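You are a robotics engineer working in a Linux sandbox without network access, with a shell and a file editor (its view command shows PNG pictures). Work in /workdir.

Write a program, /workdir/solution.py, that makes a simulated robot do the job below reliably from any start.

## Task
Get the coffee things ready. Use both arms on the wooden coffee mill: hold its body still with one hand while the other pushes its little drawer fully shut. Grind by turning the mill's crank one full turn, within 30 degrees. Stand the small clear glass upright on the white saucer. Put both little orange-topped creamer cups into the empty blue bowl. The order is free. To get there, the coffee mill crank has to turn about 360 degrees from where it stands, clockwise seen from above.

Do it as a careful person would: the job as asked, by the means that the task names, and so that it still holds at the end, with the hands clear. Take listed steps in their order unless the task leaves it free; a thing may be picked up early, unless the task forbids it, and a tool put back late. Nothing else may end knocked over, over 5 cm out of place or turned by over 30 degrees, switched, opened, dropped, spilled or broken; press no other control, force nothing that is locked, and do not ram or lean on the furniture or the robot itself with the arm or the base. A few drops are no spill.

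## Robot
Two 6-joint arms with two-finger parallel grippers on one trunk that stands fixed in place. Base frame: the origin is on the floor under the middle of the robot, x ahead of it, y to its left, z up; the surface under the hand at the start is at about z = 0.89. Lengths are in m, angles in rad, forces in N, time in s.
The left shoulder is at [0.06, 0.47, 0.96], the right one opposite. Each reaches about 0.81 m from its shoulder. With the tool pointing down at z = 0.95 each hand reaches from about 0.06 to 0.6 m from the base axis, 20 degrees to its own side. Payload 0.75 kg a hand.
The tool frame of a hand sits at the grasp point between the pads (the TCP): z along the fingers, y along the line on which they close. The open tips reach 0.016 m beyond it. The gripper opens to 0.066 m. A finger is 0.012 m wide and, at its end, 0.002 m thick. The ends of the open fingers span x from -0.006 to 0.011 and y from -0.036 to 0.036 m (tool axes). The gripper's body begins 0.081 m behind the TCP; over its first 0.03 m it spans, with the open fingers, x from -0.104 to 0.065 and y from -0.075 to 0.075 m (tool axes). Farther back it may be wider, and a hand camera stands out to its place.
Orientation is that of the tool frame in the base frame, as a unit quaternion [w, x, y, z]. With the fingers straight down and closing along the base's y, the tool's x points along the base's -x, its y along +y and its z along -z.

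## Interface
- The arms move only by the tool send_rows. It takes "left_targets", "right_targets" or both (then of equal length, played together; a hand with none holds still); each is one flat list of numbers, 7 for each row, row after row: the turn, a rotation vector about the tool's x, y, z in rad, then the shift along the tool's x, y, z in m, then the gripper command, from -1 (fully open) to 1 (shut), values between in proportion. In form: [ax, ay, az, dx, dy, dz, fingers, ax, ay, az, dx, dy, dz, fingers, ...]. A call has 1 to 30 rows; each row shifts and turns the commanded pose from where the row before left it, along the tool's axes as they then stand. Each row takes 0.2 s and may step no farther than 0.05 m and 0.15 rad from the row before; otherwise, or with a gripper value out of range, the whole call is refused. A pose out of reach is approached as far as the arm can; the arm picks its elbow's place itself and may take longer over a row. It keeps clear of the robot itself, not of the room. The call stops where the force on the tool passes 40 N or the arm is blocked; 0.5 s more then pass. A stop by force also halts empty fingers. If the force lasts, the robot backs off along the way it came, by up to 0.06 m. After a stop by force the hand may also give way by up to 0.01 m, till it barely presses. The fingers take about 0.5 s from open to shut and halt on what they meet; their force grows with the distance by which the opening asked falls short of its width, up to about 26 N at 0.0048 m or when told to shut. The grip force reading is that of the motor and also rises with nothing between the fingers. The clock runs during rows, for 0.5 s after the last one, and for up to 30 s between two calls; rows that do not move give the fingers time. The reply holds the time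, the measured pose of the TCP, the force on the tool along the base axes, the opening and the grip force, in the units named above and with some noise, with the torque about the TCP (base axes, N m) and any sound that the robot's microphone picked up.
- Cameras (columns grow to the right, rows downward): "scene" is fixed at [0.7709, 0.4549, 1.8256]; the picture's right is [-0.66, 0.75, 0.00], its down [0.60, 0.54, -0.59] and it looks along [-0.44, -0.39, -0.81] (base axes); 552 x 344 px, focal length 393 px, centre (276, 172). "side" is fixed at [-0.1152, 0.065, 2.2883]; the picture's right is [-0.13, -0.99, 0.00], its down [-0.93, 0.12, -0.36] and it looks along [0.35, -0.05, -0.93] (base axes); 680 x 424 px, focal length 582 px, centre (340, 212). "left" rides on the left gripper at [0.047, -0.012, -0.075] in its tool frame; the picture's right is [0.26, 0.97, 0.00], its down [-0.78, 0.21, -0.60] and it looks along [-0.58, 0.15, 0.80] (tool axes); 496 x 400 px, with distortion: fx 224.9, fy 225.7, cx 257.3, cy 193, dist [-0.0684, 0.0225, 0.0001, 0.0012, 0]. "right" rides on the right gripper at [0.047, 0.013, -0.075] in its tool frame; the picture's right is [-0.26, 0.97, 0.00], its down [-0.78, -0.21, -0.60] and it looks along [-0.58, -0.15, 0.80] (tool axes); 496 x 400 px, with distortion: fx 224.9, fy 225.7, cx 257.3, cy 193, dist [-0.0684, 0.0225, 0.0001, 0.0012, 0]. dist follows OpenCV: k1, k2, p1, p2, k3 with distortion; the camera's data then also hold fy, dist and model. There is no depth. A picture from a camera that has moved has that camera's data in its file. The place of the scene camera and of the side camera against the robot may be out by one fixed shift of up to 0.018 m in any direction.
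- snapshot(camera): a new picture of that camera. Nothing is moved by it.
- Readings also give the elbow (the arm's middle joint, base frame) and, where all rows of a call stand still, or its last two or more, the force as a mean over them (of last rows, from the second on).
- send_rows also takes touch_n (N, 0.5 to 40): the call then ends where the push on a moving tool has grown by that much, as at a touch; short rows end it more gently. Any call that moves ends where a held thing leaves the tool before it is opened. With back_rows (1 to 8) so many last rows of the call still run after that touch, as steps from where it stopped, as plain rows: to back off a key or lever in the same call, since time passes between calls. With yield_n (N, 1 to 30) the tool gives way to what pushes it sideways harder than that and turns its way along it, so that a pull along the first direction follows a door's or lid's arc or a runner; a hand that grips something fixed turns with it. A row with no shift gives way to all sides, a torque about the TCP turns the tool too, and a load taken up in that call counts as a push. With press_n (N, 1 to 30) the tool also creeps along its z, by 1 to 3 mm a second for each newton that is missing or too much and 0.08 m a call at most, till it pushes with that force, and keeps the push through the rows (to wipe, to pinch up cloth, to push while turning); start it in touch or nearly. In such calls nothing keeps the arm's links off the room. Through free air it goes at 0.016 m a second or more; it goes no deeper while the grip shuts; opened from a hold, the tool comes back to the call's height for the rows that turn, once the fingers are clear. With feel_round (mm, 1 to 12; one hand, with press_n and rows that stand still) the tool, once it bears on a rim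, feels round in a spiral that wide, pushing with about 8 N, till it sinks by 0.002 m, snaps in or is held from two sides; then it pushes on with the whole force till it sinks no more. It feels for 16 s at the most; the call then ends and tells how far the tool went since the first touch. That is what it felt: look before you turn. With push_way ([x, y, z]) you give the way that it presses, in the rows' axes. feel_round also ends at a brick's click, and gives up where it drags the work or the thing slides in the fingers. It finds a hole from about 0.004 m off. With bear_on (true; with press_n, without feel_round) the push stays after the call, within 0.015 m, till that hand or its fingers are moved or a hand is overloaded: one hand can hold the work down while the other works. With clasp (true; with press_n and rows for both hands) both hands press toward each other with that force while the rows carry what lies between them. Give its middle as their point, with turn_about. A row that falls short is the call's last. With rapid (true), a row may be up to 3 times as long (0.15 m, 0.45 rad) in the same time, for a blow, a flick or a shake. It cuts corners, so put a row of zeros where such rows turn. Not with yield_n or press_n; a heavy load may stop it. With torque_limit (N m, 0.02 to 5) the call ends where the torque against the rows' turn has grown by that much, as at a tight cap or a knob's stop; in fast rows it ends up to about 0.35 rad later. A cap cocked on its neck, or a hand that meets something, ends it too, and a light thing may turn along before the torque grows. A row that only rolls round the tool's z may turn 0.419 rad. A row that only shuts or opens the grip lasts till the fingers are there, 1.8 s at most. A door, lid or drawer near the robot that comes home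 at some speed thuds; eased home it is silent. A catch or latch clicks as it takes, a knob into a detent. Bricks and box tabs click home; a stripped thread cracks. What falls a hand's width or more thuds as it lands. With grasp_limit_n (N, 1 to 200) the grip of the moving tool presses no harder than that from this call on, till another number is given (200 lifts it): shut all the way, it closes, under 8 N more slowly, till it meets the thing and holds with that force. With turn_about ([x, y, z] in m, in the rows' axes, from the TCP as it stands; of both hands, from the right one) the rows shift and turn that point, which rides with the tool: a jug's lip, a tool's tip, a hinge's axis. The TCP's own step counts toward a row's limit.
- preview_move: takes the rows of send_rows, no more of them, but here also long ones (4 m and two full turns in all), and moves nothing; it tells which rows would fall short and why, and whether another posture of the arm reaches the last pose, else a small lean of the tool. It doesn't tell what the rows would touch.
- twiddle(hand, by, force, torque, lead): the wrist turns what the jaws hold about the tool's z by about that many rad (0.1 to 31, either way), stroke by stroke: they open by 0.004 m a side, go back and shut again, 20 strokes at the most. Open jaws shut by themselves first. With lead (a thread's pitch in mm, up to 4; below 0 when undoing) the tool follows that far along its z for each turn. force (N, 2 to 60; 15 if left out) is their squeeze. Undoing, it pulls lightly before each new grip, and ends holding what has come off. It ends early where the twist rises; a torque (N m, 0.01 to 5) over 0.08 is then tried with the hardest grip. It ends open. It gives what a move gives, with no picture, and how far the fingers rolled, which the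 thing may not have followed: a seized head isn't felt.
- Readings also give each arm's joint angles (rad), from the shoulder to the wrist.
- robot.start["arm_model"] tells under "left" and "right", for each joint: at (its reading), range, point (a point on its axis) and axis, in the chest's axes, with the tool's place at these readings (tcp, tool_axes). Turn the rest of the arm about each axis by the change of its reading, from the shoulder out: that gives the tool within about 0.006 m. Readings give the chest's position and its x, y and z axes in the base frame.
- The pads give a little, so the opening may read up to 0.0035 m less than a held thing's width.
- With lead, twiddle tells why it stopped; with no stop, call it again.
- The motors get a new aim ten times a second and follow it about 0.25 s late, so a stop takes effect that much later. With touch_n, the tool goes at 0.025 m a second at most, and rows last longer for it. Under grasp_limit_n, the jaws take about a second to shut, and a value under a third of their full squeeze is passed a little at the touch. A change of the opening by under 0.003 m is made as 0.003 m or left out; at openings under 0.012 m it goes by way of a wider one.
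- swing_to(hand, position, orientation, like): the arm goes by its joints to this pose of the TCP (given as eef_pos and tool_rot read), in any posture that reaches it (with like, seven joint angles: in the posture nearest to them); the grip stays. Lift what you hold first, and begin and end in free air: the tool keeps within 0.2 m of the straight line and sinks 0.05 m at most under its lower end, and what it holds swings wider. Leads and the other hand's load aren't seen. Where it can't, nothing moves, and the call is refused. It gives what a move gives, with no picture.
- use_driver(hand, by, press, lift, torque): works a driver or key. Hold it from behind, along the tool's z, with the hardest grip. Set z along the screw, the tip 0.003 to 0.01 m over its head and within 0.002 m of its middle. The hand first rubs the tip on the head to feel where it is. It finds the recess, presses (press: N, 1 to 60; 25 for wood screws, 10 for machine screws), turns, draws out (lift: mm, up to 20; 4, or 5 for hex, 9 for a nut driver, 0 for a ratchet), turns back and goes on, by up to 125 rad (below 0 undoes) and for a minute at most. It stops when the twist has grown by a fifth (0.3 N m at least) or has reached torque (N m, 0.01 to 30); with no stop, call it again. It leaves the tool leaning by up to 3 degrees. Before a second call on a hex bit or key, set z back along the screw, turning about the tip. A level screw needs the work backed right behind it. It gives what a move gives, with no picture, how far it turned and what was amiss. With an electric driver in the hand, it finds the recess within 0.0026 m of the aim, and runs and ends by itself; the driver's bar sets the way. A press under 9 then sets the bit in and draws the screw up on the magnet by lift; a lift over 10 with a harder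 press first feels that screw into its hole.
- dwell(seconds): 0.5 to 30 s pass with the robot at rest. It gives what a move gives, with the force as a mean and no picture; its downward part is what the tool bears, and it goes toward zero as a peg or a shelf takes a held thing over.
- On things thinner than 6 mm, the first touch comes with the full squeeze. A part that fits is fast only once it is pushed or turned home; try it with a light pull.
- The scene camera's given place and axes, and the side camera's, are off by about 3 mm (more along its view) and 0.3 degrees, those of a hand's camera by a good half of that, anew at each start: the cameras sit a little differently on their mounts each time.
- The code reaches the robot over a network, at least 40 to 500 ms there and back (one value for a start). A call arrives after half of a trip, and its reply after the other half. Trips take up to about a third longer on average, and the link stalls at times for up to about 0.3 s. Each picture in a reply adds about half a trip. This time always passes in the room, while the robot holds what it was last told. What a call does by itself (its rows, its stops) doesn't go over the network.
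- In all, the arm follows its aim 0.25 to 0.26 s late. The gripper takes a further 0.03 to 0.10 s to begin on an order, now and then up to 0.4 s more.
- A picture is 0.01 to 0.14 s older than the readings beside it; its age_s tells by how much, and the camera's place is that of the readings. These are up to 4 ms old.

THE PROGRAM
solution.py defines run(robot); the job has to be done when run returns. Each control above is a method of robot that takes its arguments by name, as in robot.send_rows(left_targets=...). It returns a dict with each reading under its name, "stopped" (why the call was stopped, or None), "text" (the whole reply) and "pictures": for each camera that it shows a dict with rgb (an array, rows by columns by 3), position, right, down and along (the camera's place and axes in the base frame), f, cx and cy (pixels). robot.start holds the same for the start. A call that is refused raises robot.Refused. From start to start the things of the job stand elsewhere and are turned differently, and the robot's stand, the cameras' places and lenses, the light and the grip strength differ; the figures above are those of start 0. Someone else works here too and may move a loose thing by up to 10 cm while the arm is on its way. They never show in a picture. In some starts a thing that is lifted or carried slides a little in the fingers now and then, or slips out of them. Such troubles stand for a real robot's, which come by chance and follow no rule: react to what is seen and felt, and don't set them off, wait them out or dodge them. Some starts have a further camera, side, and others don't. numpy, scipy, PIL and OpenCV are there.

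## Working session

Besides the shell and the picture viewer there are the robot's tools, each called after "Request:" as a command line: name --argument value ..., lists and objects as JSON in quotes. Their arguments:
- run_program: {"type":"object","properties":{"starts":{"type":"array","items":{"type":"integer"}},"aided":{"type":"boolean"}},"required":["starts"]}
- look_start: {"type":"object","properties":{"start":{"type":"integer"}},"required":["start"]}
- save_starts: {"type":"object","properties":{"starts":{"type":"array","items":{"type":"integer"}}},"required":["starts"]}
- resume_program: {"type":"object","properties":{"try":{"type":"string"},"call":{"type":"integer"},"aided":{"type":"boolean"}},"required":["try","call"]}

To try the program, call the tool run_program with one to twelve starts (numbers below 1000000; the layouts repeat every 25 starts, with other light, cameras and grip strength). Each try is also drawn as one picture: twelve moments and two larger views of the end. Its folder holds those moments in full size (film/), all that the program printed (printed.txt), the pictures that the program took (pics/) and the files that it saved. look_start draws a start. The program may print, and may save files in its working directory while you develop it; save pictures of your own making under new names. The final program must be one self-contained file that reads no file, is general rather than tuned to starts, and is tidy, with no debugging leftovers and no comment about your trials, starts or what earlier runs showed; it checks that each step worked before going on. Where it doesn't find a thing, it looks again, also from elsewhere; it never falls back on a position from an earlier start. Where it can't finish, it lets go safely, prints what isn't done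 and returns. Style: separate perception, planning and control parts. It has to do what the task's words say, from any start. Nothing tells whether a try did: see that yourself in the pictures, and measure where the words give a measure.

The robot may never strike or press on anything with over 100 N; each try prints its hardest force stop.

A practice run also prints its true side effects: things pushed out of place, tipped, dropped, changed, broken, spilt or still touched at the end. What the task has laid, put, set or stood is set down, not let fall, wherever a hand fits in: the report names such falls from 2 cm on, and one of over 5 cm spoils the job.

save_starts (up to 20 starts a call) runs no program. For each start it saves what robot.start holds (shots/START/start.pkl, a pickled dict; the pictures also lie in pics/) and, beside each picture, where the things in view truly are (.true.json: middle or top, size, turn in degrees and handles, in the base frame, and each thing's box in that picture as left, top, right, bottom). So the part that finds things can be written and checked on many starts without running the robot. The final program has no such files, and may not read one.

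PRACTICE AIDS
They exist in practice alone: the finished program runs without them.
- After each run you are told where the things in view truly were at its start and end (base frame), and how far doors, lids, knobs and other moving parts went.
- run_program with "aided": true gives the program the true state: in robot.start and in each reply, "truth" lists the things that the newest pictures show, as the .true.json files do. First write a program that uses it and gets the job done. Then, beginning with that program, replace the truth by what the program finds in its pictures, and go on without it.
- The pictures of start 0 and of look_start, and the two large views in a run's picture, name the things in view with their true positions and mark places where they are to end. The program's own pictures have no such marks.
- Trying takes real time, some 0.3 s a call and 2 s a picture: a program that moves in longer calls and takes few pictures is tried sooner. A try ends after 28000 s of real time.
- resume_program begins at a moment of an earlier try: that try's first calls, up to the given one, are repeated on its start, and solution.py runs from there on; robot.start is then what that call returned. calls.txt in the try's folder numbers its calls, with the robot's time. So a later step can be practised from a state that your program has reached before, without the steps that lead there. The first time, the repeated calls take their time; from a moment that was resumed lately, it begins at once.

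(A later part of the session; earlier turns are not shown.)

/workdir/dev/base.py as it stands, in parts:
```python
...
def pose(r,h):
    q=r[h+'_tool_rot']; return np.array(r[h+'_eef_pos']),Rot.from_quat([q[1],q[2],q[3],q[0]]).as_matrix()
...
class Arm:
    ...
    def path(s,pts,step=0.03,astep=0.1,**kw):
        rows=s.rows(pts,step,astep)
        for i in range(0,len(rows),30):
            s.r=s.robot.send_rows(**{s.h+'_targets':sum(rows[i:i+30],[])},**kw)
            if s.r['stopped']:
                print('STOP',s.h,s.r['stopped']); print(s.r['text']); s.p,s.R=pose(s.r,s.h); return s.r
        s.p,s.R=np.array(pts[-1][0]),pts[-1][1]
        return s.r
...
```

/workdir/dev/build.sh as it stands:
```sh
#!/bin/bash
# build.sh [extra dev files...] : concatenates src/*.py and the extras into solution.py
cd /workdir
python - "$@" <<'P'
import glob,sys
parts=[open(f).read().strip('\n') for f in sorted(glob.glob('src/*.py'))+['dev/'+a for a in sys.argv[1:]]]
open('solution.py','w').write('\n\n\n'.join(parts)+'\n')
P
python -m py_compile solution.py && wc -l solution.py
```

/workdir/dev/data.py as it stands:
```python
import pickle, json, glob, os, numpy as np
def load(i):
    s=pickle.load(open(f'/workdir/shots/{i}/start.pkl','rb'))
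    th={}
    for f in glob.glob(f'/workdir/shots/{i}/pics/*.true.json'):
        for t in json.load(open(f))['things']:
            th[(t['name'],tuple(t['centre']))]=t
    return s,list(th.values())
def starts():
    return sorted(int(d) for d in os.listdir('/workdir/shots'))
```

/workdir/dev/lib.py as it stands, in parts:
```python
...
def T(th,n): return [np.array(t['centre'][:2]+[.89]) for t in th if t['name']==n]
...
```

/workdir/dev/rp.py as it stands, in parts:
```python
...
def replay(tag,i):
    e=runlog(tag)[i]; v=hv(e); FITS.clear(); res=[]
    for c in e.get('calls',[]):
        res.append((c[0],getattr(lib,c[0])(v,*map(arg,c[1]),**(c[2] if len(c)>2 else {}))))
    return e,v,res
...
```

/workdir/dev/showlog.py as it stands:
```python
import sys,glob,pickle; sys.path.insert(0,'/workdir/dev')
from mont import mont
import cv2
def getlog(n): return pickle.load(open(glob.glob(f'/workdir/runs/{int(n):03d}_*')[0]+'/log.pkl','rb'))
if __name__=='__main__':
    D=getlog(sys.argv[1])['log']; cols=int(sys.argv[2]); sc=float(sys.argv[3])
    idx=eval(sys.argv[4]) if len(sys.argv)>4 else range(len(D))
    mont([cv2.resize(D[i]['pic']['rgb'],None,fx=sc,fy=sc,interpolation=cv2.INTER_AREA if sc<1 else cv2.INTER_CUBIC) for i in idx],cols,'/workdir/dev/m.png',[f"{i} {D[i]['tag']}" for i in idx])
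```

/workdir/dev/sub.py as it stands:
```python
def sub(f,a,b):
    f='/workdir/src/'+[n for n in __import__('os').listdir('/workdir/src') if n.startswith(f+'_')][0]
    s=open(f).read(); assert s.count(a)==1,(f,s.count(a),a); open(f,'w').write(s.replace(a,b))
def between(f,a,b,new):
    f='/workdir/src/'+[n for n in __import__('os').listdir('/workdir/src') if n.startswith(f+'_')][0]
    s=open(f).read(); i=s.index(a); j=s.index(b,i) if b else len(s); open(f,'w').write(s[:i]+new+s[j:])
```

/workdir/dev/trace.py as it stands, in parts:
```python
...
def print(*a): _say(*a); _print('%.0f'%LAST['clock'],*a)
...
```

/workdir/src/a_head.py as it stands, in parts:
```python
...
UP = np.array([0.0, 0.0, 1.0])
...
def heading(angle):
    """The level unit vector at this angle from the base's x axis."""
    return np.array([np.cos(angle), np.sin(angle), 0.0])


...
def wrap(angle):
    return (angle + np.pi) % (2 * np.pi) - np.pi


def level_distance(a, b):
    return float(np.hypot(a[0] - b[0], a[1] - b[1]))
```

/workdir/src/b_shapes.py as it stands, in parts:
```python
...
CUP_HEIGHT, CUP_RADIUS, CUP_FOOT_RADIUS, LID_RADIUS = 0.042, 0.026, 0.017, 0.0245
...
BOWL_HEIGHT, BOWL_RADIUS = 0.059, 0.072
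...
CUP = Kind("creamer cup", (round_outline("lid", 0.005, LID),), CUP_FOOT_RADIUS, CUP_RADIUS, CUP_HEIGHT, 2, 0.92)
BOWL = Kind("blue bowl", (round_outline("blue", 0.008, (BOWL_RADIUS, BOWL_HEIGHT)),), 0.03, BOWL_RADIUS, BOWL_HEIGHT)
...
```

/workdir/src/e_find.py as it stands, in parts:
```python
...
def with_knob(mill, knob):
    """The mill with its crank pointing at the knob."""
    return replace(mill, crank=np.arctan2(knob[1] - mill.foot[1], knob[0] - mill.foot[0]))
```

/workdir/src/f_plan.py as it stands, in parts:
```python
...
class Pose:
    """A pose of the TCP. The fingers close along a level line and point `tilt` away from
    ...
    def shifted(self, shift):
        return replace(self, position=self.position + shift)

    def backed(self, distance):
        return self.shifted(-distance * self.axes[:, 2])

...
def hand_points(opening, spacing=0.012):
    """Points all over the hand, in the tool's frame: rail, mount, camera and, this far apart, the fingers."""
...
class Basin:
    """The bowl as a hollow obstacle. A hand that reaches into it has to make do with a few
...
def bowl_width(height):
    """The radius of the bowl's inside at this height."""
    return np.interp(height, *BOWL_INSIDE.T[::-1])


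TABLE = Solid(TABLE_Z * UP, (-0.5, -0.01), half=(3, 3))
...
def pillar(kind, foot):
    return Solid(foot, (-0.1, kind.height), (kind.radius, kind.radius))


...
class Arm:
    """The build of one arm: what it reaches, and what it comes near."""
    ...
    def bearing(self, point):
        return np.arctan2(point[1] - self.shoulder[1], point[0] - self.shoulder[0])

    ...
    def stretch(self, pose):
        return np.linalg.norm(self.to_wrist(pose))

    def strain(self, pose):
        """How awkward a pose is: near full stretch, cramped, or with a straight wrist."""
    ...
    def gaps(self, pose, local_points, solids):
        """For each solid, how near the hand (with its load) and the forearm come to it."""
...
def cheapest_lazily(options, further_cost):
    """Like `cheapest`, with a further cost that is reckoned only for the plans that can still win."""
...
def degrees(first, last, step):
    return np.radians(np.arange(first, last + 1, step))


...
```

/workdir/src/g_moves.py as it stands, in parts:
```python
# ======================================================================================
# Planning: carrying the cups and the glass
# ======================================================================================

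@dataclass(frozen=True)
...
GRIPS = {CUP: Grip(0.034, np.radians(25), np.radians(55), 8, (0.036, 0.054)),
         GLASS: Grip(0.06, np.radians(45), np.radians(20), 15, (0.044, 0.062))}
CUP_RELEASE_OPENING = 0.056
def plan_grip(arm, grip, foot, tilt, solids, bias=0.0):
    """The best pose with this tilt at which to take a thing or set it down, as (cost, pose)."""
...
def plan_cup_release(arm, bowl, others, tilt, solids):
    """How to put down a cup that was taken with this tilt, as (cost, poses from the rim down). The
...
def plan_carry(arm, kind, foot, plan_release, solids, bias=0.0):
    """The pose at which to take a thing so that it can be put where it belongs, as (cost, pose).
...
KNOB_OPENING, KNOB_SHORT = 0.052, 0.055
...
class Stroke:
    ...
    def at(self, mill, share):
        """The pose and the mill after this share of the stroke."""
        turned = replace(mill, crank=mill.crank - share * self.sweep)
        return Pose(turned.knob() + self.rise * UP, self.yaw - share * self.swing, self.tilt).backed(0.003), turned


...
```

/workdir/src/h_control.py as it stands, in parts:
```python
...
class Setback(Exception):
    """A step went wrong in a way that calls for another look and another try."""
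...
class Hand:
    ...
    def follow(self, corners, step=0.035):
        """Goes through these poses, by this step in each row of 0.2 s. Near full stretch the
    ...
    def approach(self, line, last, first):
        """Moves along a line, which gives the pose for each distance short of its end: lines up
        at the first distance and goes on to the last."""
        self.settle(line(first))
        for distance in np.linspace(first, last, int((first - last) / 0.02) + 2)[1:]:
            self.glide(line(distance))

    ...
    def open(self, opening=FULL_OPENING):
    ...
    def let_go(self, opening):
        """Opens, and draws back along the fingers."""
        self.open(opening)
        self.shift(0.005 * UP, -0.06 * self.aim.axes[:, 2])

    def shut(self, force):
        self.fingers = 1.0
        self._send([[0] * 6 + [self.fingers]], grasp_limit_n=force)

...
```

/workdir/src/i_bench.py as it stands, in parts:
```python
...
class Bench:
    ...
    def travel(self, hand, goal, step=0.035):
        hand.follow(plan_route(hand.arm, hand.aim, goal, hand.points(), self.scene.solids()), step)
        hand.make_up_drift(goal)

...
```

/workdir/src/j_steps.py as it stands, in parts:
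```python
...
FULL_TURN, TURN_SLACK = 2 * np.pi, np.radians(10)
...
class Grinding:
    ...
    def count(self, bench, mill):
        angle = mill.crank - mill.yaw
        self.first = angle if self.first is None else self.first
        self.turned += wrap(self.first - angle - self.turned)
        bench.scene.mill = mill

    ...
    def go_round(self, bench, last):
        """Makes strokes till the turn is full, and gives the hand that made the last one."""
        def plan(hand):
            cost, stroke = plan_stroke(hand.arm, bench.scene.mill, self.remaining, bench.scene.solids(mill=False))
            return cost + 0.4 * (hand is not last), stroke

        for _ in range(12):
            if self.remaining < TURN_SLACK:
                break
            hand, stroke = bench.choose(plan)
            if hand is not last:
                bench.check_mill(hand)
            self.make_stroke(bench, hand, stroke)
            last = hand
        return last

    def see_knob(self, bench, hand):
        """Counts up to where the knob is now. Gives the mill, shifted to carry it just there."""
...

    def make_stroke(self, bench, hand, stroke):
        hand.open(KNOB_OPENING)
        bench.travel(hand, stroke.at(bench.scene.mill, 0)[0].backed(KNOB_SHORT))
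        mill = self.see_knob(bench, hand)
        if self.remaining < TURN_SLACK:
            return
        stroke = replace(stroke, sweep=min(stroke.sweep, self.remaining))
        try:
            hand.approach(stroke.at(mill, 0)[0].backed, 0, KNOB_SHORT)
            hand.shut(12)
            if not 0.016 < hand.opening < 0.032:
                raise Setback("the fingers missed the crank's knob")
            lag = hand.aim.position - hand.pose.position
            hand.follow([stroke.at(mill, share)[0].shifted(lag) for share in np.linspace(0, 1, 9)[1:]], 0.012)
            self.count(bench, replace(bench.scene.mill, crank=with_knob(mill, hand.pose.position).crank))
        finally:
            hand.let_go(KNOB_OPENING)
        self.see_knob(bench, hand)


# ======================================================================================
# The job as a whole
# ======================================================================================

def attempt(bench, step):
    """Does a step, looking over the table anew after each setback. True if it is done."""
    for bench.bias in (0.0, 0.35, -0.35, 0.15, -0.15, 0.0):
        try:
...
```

```bash
cd /workdir && cat runs/024_start11/trace.txt; for s in 14 19 1 16 41 7 5; do echo == $s; grep -E "plan|tcp" runs/024_start$s/trace.txt | tail -7 | head -5; done; cat dev/t15.py
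```

```text
   7 #2 blue bowl [[3, 5, 0]]
  10 #4 inbowl 0.64 []
  10 #4 inbowl 0.92 []
  10 #4 inbowl 0.91 []
  13 #5 creamer cup [[3, 0, 0]]
  13 #5 Setback neither hand has the reach and the room
== 14
  85 #22    w47 tcp [-40, 2, 113] aim [-38, 3, 111] [([-39, 3, 97], 1), ([11, 2, 27], 0)] bowl 0
  87 #22    w47 tcp [-39, 4, 91] aim [-37, 3, 90] [([-38, 4, 75], 1), ([11, 2, 27], 0)] bowl 0
  88 #22    w47 tcp [-38, 4, 81] aim [-37, 2, 79] [([-37, 4, 65], 0), ([11, 2, 27], 0)] bowl 0
  89 #22    w47 tcp [-34, 3, 68] aim [-31, 0, 66] [([-33, 2, 52], 1), ([13, 2, 27], 0)] bowl 0
  90 #22    w47 tcp [-23, 2, 56] aim [-22, -1, 54] [([-22, 1, 40], 0), ([21, 2, 31], 18)] bowl 0
== 19
  72 #15    w46 tcp [-35, 3, 108] aim [-36, 1, 106] [([13, 1, 27], 0), ([-38, 4, 96], 0)] bowl 0
  73 #15    w46 tcp [-39, -1, 87] aim [-37, -2, 87] [([13, 1, 27], 0), ([-41, 1, 74], 1)] bowl 0
  74 #15    w46 tcp [-36, -1, 78] aim [-35, -1, 76] [([13, 1, 27], 0), ([-39, 1, 65], 0)] bowl 0
  76 #15    w46 tcp [-31, 0, 65] aim [-29, 1, 63] [([14, 0, 27], 0), ([-33, 1, 52], 1)] bowl 0
  77 #15    w46 tcp [-22, 1, 52] aim [-21, 2, 50] [([20, 1, 31], 15), ([-25, 2, 40], 1)] bowl 0
== 1
  89 #15    w46 tcp [-31, -2, 108] aim [-32, -2, 107] [([-37, 0, 93], 0), ([14, 0, 27], 0)] bowl 0
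  90 #15    w46 tcp [-33, -2, 89] aim [-32, -2, 89] [([-39, 0, 73], 1), ([14, 0, 27], 0)] bowl 0
  92 #15    w46 tcp [-32, -3, 79] aim [-31, -2, 79] [([-38, 0, 63], 1), ([14, 0, 27], 0)] bowl 0
  94 #15    w46 tcp [-26, -3, 66] aim [-25, -2, 66] [([-31, 0, 51], 0), ([15, 0, 27], 1)] bowl 0
  95 #15    w46 tcp [-18, -2, 53] aim [-17, -2, 54] [([-24, 0, 37], 0), ([22, 0, 31], 16)] bowl 0
== 16
  97 #15    w48 tcp [-40, -4, 104] aim [-38, -2, 103] [([-36, -5, 94], 2), ([11, -4, 27], 0)] bowl 0
  99 #15    w48 tcp [-38, -2, 87] aim [-37, -1, 86] [([-34, -3, 77], 1), ([11, -4, 27], 0)] bowl 0
 101 #15    w48 tcp [-39, -2, 77] aim [-37, -1, 76] [([-34, -3, 67], 1), ([11, -4, 27], 0)] bowl 0
 103 #15    w48 tcp [-35, -2, 67] aim [-33, -1, 66] [([-31, -3, 57], 1), ([15, -4, 27], 0)] bowl 0
 105 #15    w48 tcp [-29, -2, 57] aim [-27, -2, 56] [([-25, -2, 47], 1), ([19, -4, 30], 12)] bowl 0
== 41
  81 #15    w47 tcp [-37, -3, 101] aim [-37, -1, 101] [([14, -1, 27], 0), ([-35, -5, 91], 2)] bowl 0
  82 #15    w47 tcp [-38, -2, 84] aim [-36, 1, 85] [([14, -1, 27], 0), ([-36, -4, 73], 2)] bowl 0
  84 #15    w47 tcp [-37, 0, 76] aim [-35, 2, 77] [([14, -1, 27], 0), ([-35, -2, 66], 2)] bowl 0
  85 #15    w47 tcp [-33, 0, 65] aim [-32, 2, 66] [([16, -2, 27], 0), ([-31, -1, 55], 2)] bowl 0
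  86 #15    w47 tcp [-26, 0, 57] aim [-26, 0, 55] [([19, -2, 30], 12), ([-25, -1, 47], 2)] bowl 0
== 7
 115 #15    w48 tcp [-36, -1, 102] aim [-37, -3, 101] [([13, -3, 27], 0), ([-35, 0, 96], 6)] bowl 0
 117 #15    w48 tcp [-38, -3, 82] aim [-39, -6, 83] [([13, -3, 27], 0), ([-37, -2, 76], 6)] bowl 0
 119 #15    w48 tcp [-38, -3, 73] aim [-38, -7, 76] [([13, -3, 27], 0), ([-36, -2, 67], 6)] bowl 0
 120 #15    w48 tcp [-35, -5, 67] aim [-34, -7, 68] [([13, -3, 27], 0), ([-34, -4, 61], 6)] bowl 0
 122 #15    w48 tcp [-29, -5, 57] aim [-29, -6, 57] [([17, -4, 29], 7), ([-28, -4, 52], 6)] bowl 0
== 5
  83 #15    w46 tcp [-38, 1, 108] aim [-37, 3, 105] [([15, 2, 27], 0), ([-35, 0, 96], 1)] bowl 0
  85 #15    w46 tcp [-38, 3, 86] aim [-36, 4, 86] [([15, 2, 27], 0), ([-36, 2, 75], 1)] bowl 0
  86 #15    w46 tcp [-36, 4, 76] aim [-35, 4, 76] [([15, 2, 27], 0), ([-34, 3, 65], 1)] bowl 0
  88 #15    w46 tcp [-32, 4, 62] aim [-30, 3, 63] [([17, 1, 27], 1), ([-31, 3, 50], 0)] bowl 0
  89 #15    w46 tcp [-22, 4, 54] aim [-21, 2, 52] [([22, 1, 32], 19), ([-19, 3, 43], 1)] bowl 0
from lib import *
dg=lambda a:int(round(np.degrees(wrap(a))))
for i in (eval(sys.argv[1]) if len(sys.argv)>1 else range(25)):
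    s,th=load(i); L,R=Arm(s,'left'),Arm(s,'right'); t0=time.time()
    m=Place(T(th,'hand coffee mill')[0],np.radians(120),.06,np.radians(210)); bowl=T(th,'cereal bowl')[0]; sau=T(th,'saucer')[0]; gl=T(th,'small glass')[0]; cups=T(th,'creamer cup')
    st=lambda a,p:'%.3f'%np.linalg.norm(a.to_wrist(p))
    M=mill_solids(m)+crank_solids(m); out='%2d '%i; others=[]
    for k,c in enumerate(cups):
        base=[TABLE,pillar(GLASS,gl),pillar(SAUCER,sau)]+M+([pillar(CUP,cups[1])] if k==0 else [])
        rel=lambda t:plan_cup_release(L,bowl,others,t,base)
        cost,p=plan_carry(L,CUP,c,rel,base+[pillar(BOWL,bowl)])
        if p is None: out+='cup NONE '; continue
        c2,(e,q)=rel(p.tilt); d=q.position-bowl
        out+='cup %.1f t%d>%d y%d off %.0f z%.0f gap%.0f %s| '%(cost,dg(p.tilt),dg(q.tilt),dg(p.yaw-L.bearing(c)),d@heading(q.yaw)*1e3,d[2]*1e3,1e3*min(L.gaps(u,hand_points(.056,.004),[Basin(bowl)])[0] for u in (e,q,q.shifted(.02*UP)))/8,st(L,q)); others=[bowl+.012*heading(q.yaw)]
    if len(sys.argv)>2: print(out,'%.1fs'%(time.time()-t0)); continue
    base=[TABLE,pillar(BOWL,bowl)]+M
    cost,p=plan_carry(R,GLASS,gl,lambda t:plan_grip(R,GRIPS[GLASS],sau+.007*UP,t,base),base+[pillar(SAUCER,sau)])
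    out+='glass %.1f '%cost+('t%d y%d %s| '%(dg(p.tilt),dg(p.yaw-R.bearing(gl)),st(R,p)) if p else '')
    base=[TABLE,pillar(BOWL,bowl),pillar(GLASS,gl),pillar(SAUCER,sau)]
    cost,p=plan_hold(R,m,base+M); out+='hold %.1f '%cost+('t%d y%d %s| '%(dg(p.tilt),dg(p.yaw),st(R,p)) if p else '')
    cost,p=plan_push(L,m,base+crank_solids(m)); out+='push %.1f '%cost+('%d t%d %s'%(dg(p[0]),dg(p[1]),st(L,push_pose(m,0,*p))) if p else '')
    print(out,'%.1fs'%(time.time()-t0))
```

```bash
cd /workdir/dev && sed -i 's/c2,(e,q)=rel/c2,(e,*_,q)=rel/' t15.py && python t15.py "(3,6,7,9,11,16,17,22,23,24,36)" c; python - <<'E'
from lib import *
for i in range(25):
    s,th=load(i); L=Arm(s,'left'); b=T(th,'cereal bowl')[0]
    print(i,'%.3f'%level_distance(b,L.shoulder),L.shoulder, '%.3f %.3f'%(L.longest,L.hand), ['%.3f'%level_distance(T(load(j)[1],'cereal bowl')[0],Arm(load(j)[0],'left').shoulder) for j in (i+25,)])
E
```

```text
 3 cup 2.6 t45>60 y-30 off 7 z61 gap1 0.577| cup 1.8 t45>50 y15 off -31 z65 gap3 0.565|  4.3s
 6 cup 2.1 t45>60 y15 off 7 z61 gap1 0.568| cup 1.8 t38>48 y-15 off -33 z64 gap3 0.560|  4.5s
 7 cup 3.2 t45>60 y-30 off 7 z61 gap1 0.588| cup 1.9 t52>57 y-30 off -31 z65 gap2 0.557|  4.0s
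 9 cup 1.7 t38>52 y0 off 7 z55 gap3 0.575| cup 1.6 t45>45 y-15 off -27 z62 gap3 0.563|  4.6s
11 cup 3.3 t45>60 y0 off 7 z61 gap1 0.590| cup 1.9 t52>57 y-30 off -31 z65 gap2 0.558|  3.9s
16 cup 2.2 t38>52 y0 off 7 z55 gap3 0.581| cup 1.7 t38>48 y-15 off -33 z64 gap3 0.557|  4.7s
17 cup 2.9 t45>60 y-15 off 7 z61 gap1 0.584| cup 1.9 t52>57 y-30 off -31 z65 gap2 0.553|  4.4s
22 cup 3.0 t45>60 y-45 off 7 z61 gap1 0.584| cup 2.1 t45>55 y-45 off -35 z67 gap4 0.556|  4.4s
23 cup 2.6 t45>60 y-30 off 7 z61 gap1 0.578| cup 1.9 t45>50 y-30 off -31 z65 gap3 0.566|  4.6s
24 cup 1.6 t38>52 y-45 off 7 z55 gap3 0.569| cup 1.6 t38>42 y-15 off -29 z62 gap3 0.564|  5.0s
36 cup 3.3 t45>60 y0 off 7 z61 gap1 0.590| cup 1.9 t52>57 y-30 off -31 z65 gap2 0.559|  4.0s
0 0.579 [0.0601 0.4701 0.9599] 0.596 0.200 ['0.579']
1 0.599 [0.0601 0.4699 0.9601] 0.596 0.200 ['0.599']
2 0.578 [0.06   0.4701 0.9599] 0.596 0.200 ['0.578']
3 0.736 [0.0601 0.47   0.9598] 0.596 0.200 ['0.736']
4 0.610 [0.06   0.47   0.9598] 0.596 0.200 ['0.610']
5 0.589 [0.0602 0.4701 0.9601] 0.596 0.200 ['0.589']
6 0.726 [0.0601 0.4698 0.96  ] 0.596 0.200 ['0.726']
7 0.747 [0.06   0.4699 0.9599] 0.596 0.200 ['0.747']
8 0.592 [0.06   0.4701 0.96  ] 0.596 0.200 ['0.592']
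9 0.716 [0.0601 0.47   0.96  ] 0.596 0.200 ['0.716']
10 0.676 [0.0601 0.47   0.96  ] 0.596 0.200 ['0.676']
11 0.749 [0.06   0.4701 0.9601] 0.596 0.200 ['0.749']
12 0.669 [0.0601 0.4701 0.96  ] 0.596 0.200 ['0.669']
13 0.605 [0.06   0.47   0.9601] 0.596 0.200 ['0.605']
14 0.557 [0.0599 0.47   0.9601] 0.596 0.200 ['0.556']
15 0.619 [0.06   0.4699 0.96  ] 0.596 0.200 ['0.619']
16 0.722 [0.06   0.47   0.9598] 0.596 0.200 ['0.722']
17 0.743 [0.06   0.4698 0.96  ] 0.596 0.200 ['0.743']
18 0.646 [0.0601 0.47   0.9601] 0.596 0.200 ['0.646']
19 0.605 [0.06   0.4701 0.9599] 0.596 0.200 ['0.605']
20 0.551 [0.0599 0.47   0.9598] 0.596 0.200 ['0.551']
21 0.647 [0.06   0.4701 0.9601] 0.596 0.200 ['0.647']
22 0.743 [0.0601 0.47   0.96  ] 0.596 0.200 ['0.743']
23 0.737 [0.0601 0.4701 0.96  ] 0.596 0.200 ['0.737']
24 0.711 [0.0601 0.4699 0.96  ] 0.596 0.200 ['0.711']
```

```bash
cd /workdir/dev && python - <<'E'
from rp import *
dg=lambda a:int(round(np.degrees(wrap(a))))
d=pickle.load(open('/workdir/runs/024_start11/log.pkl','rb')); L=Arm(d['start'],'left')
e,v,res=replay('24_11',2); bowl=res[0][1][0]; print(bowl)
e,v,res=replay('24_11',5); cup=res[0][1][0]; print(cup)
for t in degrees(15,60,7.5):
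    c,p=plan_grip(L,GRIPS[CUP],cup,t,[TABLE,pillar(BOWL,bowl)])
    c2,q=plan_cup_release(L,bowl,[],t,[TABLE])
    print(dg(t),c,c2,q and ([L.stretch(x) for x in q],dg(q[-1].tilt)))
E
```

```text
[0.7412 0.1566 0.8897]
[0.6498 0.3244 0.8898]
15 0.5407850238106774 inf None
22 0.004561689728606683 inf None
30 0.0 inf None
38 0.0 inf None
45 0.0 inf None
52 0.015074404419126648 inf None
60 0.05483113556160754 inf None
```

```bash
cd /workdir/dev && python - <<'E'
from sub import *
between('g','def plan_cup_release','def plan_carry','''def plan_cup_release(arm, bowl, others, tilt, solids):
    """How to put down a cup that was taken with this tilt, as (cost, poses from the rim down). The
    first cup goes to the far side of the bowl's floor. The second enters between the rim and the
    first, and follows the wall as low as the fingers can go, which pushes the first aside."""
    solids = [Basin(bowl)] + solids

    def rated(swing, lean, lowest, bend, short):
        yaw = arm.bearing(bowl) + swing

        def foot_at(z):
            by_wall = bowl_width(z - CUP_FOOT_RADIUS * np.sin(lean)) - CUP_FOOT_RADIUS - 0.0025
            out = -min(by_wall, 0.038) if others else min(by_wall, 0.016 - short - 0.4 * (z - lowest))
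            return bowl + out * heading(yaw + bend) + z * UP

        to_tcp = GRIPS[CUP].height * (np.cos(lean) * UP - np.sin(lean) * heading(yaw))
        poses = [Pose(foot_at(z) + to_tcp, yaw, tilt + lean) for z in np.linspace(BOWL_HEIGHT, lowest, 4)]
        squeezes = [max(0.052 - level_distance(foot_at(0.006 + CUP_HEIGHT), other), 0) for other in others]
        wish = 0.3 * swing ** 2 + 3 * lean ** 2 + 45 * lowest + 0.3 * min(bend ** 2, 1) + 60 * sum(squeezes) + 150 * short
        return wish + arm.strain(poses[-1]), poses

    def cost(poses):
        drawn_out = poses[-1].backed(0.004).shifted(0.015 * UP)
        return arm.cost([poses[0], poses[-1], drawn_out], CUP_RELEASE_OPENING, solids, 0.004)

    ways = (product(np.arange(0.022, 0.04, 0.003), degrees(-180, 160, 20), [0]) if others else
            product(np.arange(0.01, 0.035, 0.003), [0], (0, 0.005, 0.01, 0.02)))
    options = product(degrees(-30, 30, 15), degrees(0, 15, 5), ways)
    return cheapest_lazily([rated(swing, lean, *way) for swing, lean, way in options], cost)


''')
E
python - <<'E'
import sys; sys.path.insert(0,'/workdir/dev')
from lib import *
dg=lambda a:int(round(np.degrees(wrap(a))))
s,th=load(11); L=Arm(s,'left')
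for d in (0.6,0.7,0.72,0.735,0.745,0.75,0.755,0.76,0.77,0.78,0.8):
    bowl=L.shoulder+d*heading(-.43); bowl[2]=.89; t0=time.time()
    out=''
    others=[]
    for k in range(2):
        c,p=plan_carry(L,CUP,np.array([.45,.3,.89]),lambda t:plan_cup_release(L,bowl,others,t,[TABLE]),[TABLE])
        if p is None: out+=' NONE'; continue
        c2,q=plan_cup_release(L,bowl,others,p.tilt,[TABLE]); r=q[-1]; lean=r.tilt-p.tilt
        foot=r.position-.034*(np.cos(lean)*UP-np.sin(lean)*heading(r.yaw))-bowl
        out+=' | c%.1f t%d>%d out %.0f z %.0f st %.3f %.3f'%(c,dg(p.tilt),dg(r.tilt),foot@heading(r.yaw)*1e3,foot[2]*1e3,L.stretch(q[0]),L.stretch(r))
        others=[bowl+min(foot@heading(r.yaw),.014)*heading(r.yaw)]
    print(d,out,'%.1fs'%(time.time()-t0))
E
```

```text
0.6  | c0.5 t30>30 out 15 z 10 st 0.534 0.535 | c1.0 t22>22 out -23 z 22 st 0.528 0.529 3.7s
0.7  | c1.3 t38>52 out 16 z 22 st 0.553 0.559 | c1.3 t38>42 out -26 z 28 st 0.551 0.553 4.1s
0.72  | c1.7 t38>52 out 16 z 22 st 0.572 0.579 | c1.5 t45>45 out -28 z 28 st 0.565 0.567 4.0s
0.735  | c2.1 t45>60 out 16 z 31 st 0.571 0.577 | c1.6 t45>50 out -28 z 31 st 0.562 0.564 4.0s
0.745  | c2.7 t45>60 out 16 z 31 st 0.581 0.587 | c1.8 t52>57 out -28 z 31 st 0.551 0.555 3.9s
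0.75  | c3.0 t45>60 out 16 z 31 st 0.586 0.592 | c1.8 t52>57 out -28 z 31 st 0.556 0.560 3.8s
0.755  | c3.5 t52>67 out 11 z 31 st 0.579 0.585 | c2.0 t52>57 out -28 z 31 st 0.561 0.564 3.9s
0.76  | c3.7 t52>67 out 11 z 31 st 0.575 0.582 | c2.0 t52>57 out -28 z 31 st 0.566 0.569 3.8s
0.77  | c4.0 t52>67 out 11 z 31 st 0.585 0.592 | c2.3 t45>60 out -28 z 34 st 0.563 0.568 3.6s
0.78  | c5.5 t60>70 out 6 z 31 st 0.588 0.596 | c2.7 t52>62 out -29 z 34 st 0.571 0.575 3.6s
0.8  NONE NONE 1.2s
```

```bash
cd /workdir/dev && python - <<'E'
from sub import *
sub('g',"product(np.arange(0.01, 0.035, 0.003), [0], (0, 0.005, 0.01, 0.02)))","product(np.arange(0.01, 0.03, 0.003), [0], (0, 0.005, 0.01, 0.02)))")
E
cat > t36.py <<'E'
from lib import *
dg=lambda a:int(round(np.degrees(wrap(a))))
s,th=load(11); L=Arm(s,'left')
for d in (0.6,0.7,0.72,0.735,0.745,0.75,0.755,0.76,0.77,0.78,0.8):
    bowl=L.shoulder+d*heading(-.43); bowl[2]=.89; t0=time.time()
    out=''
    others=[]
    for k in range(2):
        c,p=plan_carry(L,CUP,np.array([.45,.3,.89]),lambda t:plan_cup_release(L,bowl,others,t,[TABLE]),[TABLE])
        if p is None: out+=' NONE'; continue
        c2,q=plan_cup_release(L,bowl,others,p.tilt,[TABLE]); r=q[-1]; lean=r.tilt-p.tilt
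        foot=r.position-.034*(np.cos(lean)*UP-np.sin(lean)*heading(r.yaw))-bowl
        out+=' | c%.1f t%d>%d out %.0f z %.0f st %.3f %.3f gap %.1f'%(c,dg(p.tilt),dg(r.tilt),foot@heading(r.yaw)*1e3,foot[2]*1e3,L.stretch(q[0]),L.stretch(r),L.gaps(r,hand_points(.056,.004),[Basin(bowl)])[0]/8*1e3)
        others=[bowl+min(foot@heading(r.yaw),.014)*heading(r.yaw)]
    print(d,out,'%.1fs'%(time.time()-t0))
E
python t36.py
```

```text
0.6  | c0.5 t30>30 out 15 z 10 st 0.534 0.535 gap 5.8 | c1.0 t22>22 out -23 z 22 st 0.528 0.529 gap 5.0 3.7s
0.7  | c1.3 t38>52 out 16 z 22 st 0.553 0.559 gap 3.0 | c1.3 t38>42 out -26 z 28 st 0.551 0.553 gap 3.1 4.0s
0.72  | c1.7 t38>52 out 16 z 22 st 0.572 0.579 gap 3.0 | c1.5 t45>45 out -28 z 28 st 0.565 0.567 gap 3.1 4.0s
0.735  | c2.3 t45>60 out 16 z 28 st 0.570 0.576 gap 1.2 | c1.6 t45>50 out -28 z 31 st 0.562 0.564 gap 3.1 3.8s
0.745  | c2.9 t45>60 out 16 z 28 st 0.580 0.586 gap 1.2 | c1.8 t52>57 out -28 z 31 st 0.551 0.555 gap 2.3 3.8s
0.75  | c3.2 t45>60 out 16 z 28 st 0.585 0.591 gap 1.2 | c1.8 t52>57 out -28 z 31 st 0.556 0.560 gap 2.3 3.9s
0.755  | c3.6 t45>60 out 11 z 28 st 0.585 0.591 gap 3.3 | c2.0 t52>57 out -28 z 31 st 0.561 0.564 gap 2.3 3.6s
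0.76  | c4.0 t52>62 out 11 z 28 st 0.587 0.594 gap 1.7 | c2.0 t52>57 out -28 z 31 st 0.566 0.569 gap 2.3 3.7s
0.77  | c4.9 t52>67 out 11 z 28 st 0.584 0.591 gap -0.1 | c2.3 t45>60 out -28 z 34 st 0.563 0.568 gap 2.3 3.5s
0.78  NONE NONE 1.1s
0.8  NONE NONE 1.0s
```

```bash
cd /workdir && grep -v inbowl runs/022_start41/trace.txt | sed -n '25,200p' | cut -c1-150
```

```text
 124 #28 Setback: the coffee mill is no longer in front of the hand
 131 #29 mill ([2, 8, 10], 'yaw 122 dr 59.7/60.0')
 134 #30 mill ([-4, 6, 3], 'yaw 121 dr 59.7/60.0')
 136 #31 crank 350/-0
 140 #32 mill None
 140 #32 Setback: the coffee mill is no longer in front of the hand
 146 #33 mill ([2, 8, 10], 'yaw 122 dr 59.7/60.0')
 150 #34 mill ([-4, 6, 3], 'yaw 122 dr 59.7/60.0')
 152 #35 crank 350/-0
 156 #36 mill None
 156 #36 Setback: the coffee mill is no longer in front of the hand
 162 #37 mill ([2, 8, 10], 'yaw 122 dr 59.6/60.0')
 166 #38 mill ([-3, 6, 3], 'yaw 122 dr 59.6/60.0')
 168 #39 crank 351/-0
 172 #40 mill None
 172 #40 Setback: the coffee mill is no longer in front of the hand
 178 #41 mill ([2, 8, 10], 'yaw 122 dr 59.7/60.0')
 182 #42 mill ([-4, 5, 3], 'yaw 122 dr 59.7/60.0')
 184 #43 crank 350/-0
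 187 #44 mill None
 187 #44 Setback: the coffee mill is no longer in front of the hand
 187 #44 Not done: the mill's drawer is not shut
 192 #45 mill ([-4, 6, 3], 'yaw 122 dr 59.7/60.0')
 194 #46 crank 350/-0
 197 #47 knob ([-3, 0, -7], 'cr 351/-0')
 206 #47 shut right 0.0244 tilt 34 z 226
 214 #48 knob ([5, 2, 10], 'cr 55/53')
 218 #49 knob ([6, -13, -10], 'cr 46/53')
 226 #49 shut right 0.0237 tilt 44 z 223
 228 #49    !! stopped 153 stopped in row 4 (right hand): the held thing left the tool; the commanded pose is now the measured one
 232 #49 Setback: the right hand was stopped: stopped in row 4 (right hand): the held thing left the tool; the commanded pose is now the measured one
 234 #50 mill ([-2, 2, 0], 'yaw 121 dr 59.7/60.0')
 236 #51 crank 72/71
 240 #52 knob ([3, -10, -6], 'cr 68/71')
 248 #52 shut right 0.0229 tilt 45 z 223
 251 #52    !! stopped 171 stopped in row 12 (right hand): the held thing left the tool; the commanded pose is now the measured one
 255 #52 Setback: the right hand was stopped: stopped in row 12 (right hand): the held thing left the tool; the commanded pose is now the measured one
 257 #53 mill ([-2, 2, 0], 'yaw 121 dr 59.7/60.0')
 259 #54 crank 113/108
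 263 #55 knob ([-8, -4, -12], 'cr 107/108')
 271 #55 shut right 0.0244 tilt 55 z 221
 280 #56 knob ([12, -3, 10], 'cr 169/174')
 282 #57 knob ([1, -8, 0], 'cr 175/174')
 291 #57 shut right 0.0252 tilt 50 z 233
 299 #58 knob ([-4, 0, 15], 'cr 234/237')
 304 #59 knob ([-2, -12, -4], 'cr 242/237')
 312 #59 shut right 0.0241 tilt 40 z 224
 321 #60 knob ([14, 3, 15], 'cr 293/291')
 324 #61 knob ([4, -7, -2], 'cr 290/291')
 333 #61 shut right 0.0241 tilt 30 z 227
 341 #62 knob ([16, -7, 10], 'cr 334/336')
 343 #63 knob ([-2, -5, 4], 'cr 333/336')
 349 #63 shut right 0.0252 tilt 30 z 235
 355 #64 knob ([2, -5, 10], 'cr 344/347')
 358 #65 mill ([-3, 6, 3], 'yaw 121 dr 59.7/60.0')
 360 #66 crank 337/347
 363 #67 saucer [[-6, -3, -2]]
 363 #67 glass []
 365 #68 glass [[-1, -3, 4]]
 368 #69 ahead glass [-8, 1, 5]
 370 #70 ahead glass [-8, 6, 6]
 376 #70 shut right 0.0518 tilt 38 z 68
 380 #71 saucer [[-11, 7, 0]]
 386 #71 press True 8 lag 5
 392 #72 saucer [[-5, -2, -2]]
 392 #72 glass [[8, 7, 4]]
```

```bash
cd /workdir/dev && python - <<'E'
from sub import *
between('j','    def make_stroke','''

# ======================================================================================
# The job as a whole''','''    def make_stroke(self, bench, hand, stroke):
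        hand.open(KNOB_OPENING)
        bench.travel(hand, stroke.at(bench.scene.mill, 0)[0].backed(KNOB_SHORT))
        mill = self.see_knob(bench, hand)
        if self.remaining < TURN_SLACK:
            return
        stroke = replace(stroke, sweep=min(stroke.sweep, self.remaining))
        try:
            hand.approach(stroke.at(mill, 0)[0].backed, 0, KNOB_SHORT)
            hand.shut(12)
            if not 0.016 < hand.opening < 0.032:
                raise Setback("the fingers missed the crank's knob")
            self.lead_knob(hand, [stroke.at(mill, share)[0] for share in np.linspace(0, 1, 9)[1:]])
            self.count(bench, replace(bench.scene.mill, crank=with_knob(mill, hand.pose.position).crank))
        finally:
            hand.let_go(KNOB_OPENING)
        self.see_knob(bench, hand)

    @staticmethod
    def lead_knob(hand, poses):
        """If the knob slips out on the way, the stroke is merely a shorter one."""
        lag = hand.aim.position - hand.pose.position
        try:
            hand.follow([pose.shifted(lag) for pose in poses], 0.012)
        except Setback as setback:
            print("A stroke ended early:", setback)
''')
sub('j','for _ in range(12):','for _ in range(14):')
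E
cd .. && dev/build.sh hook.py trace.py
```

```text
1908 solution.py
```

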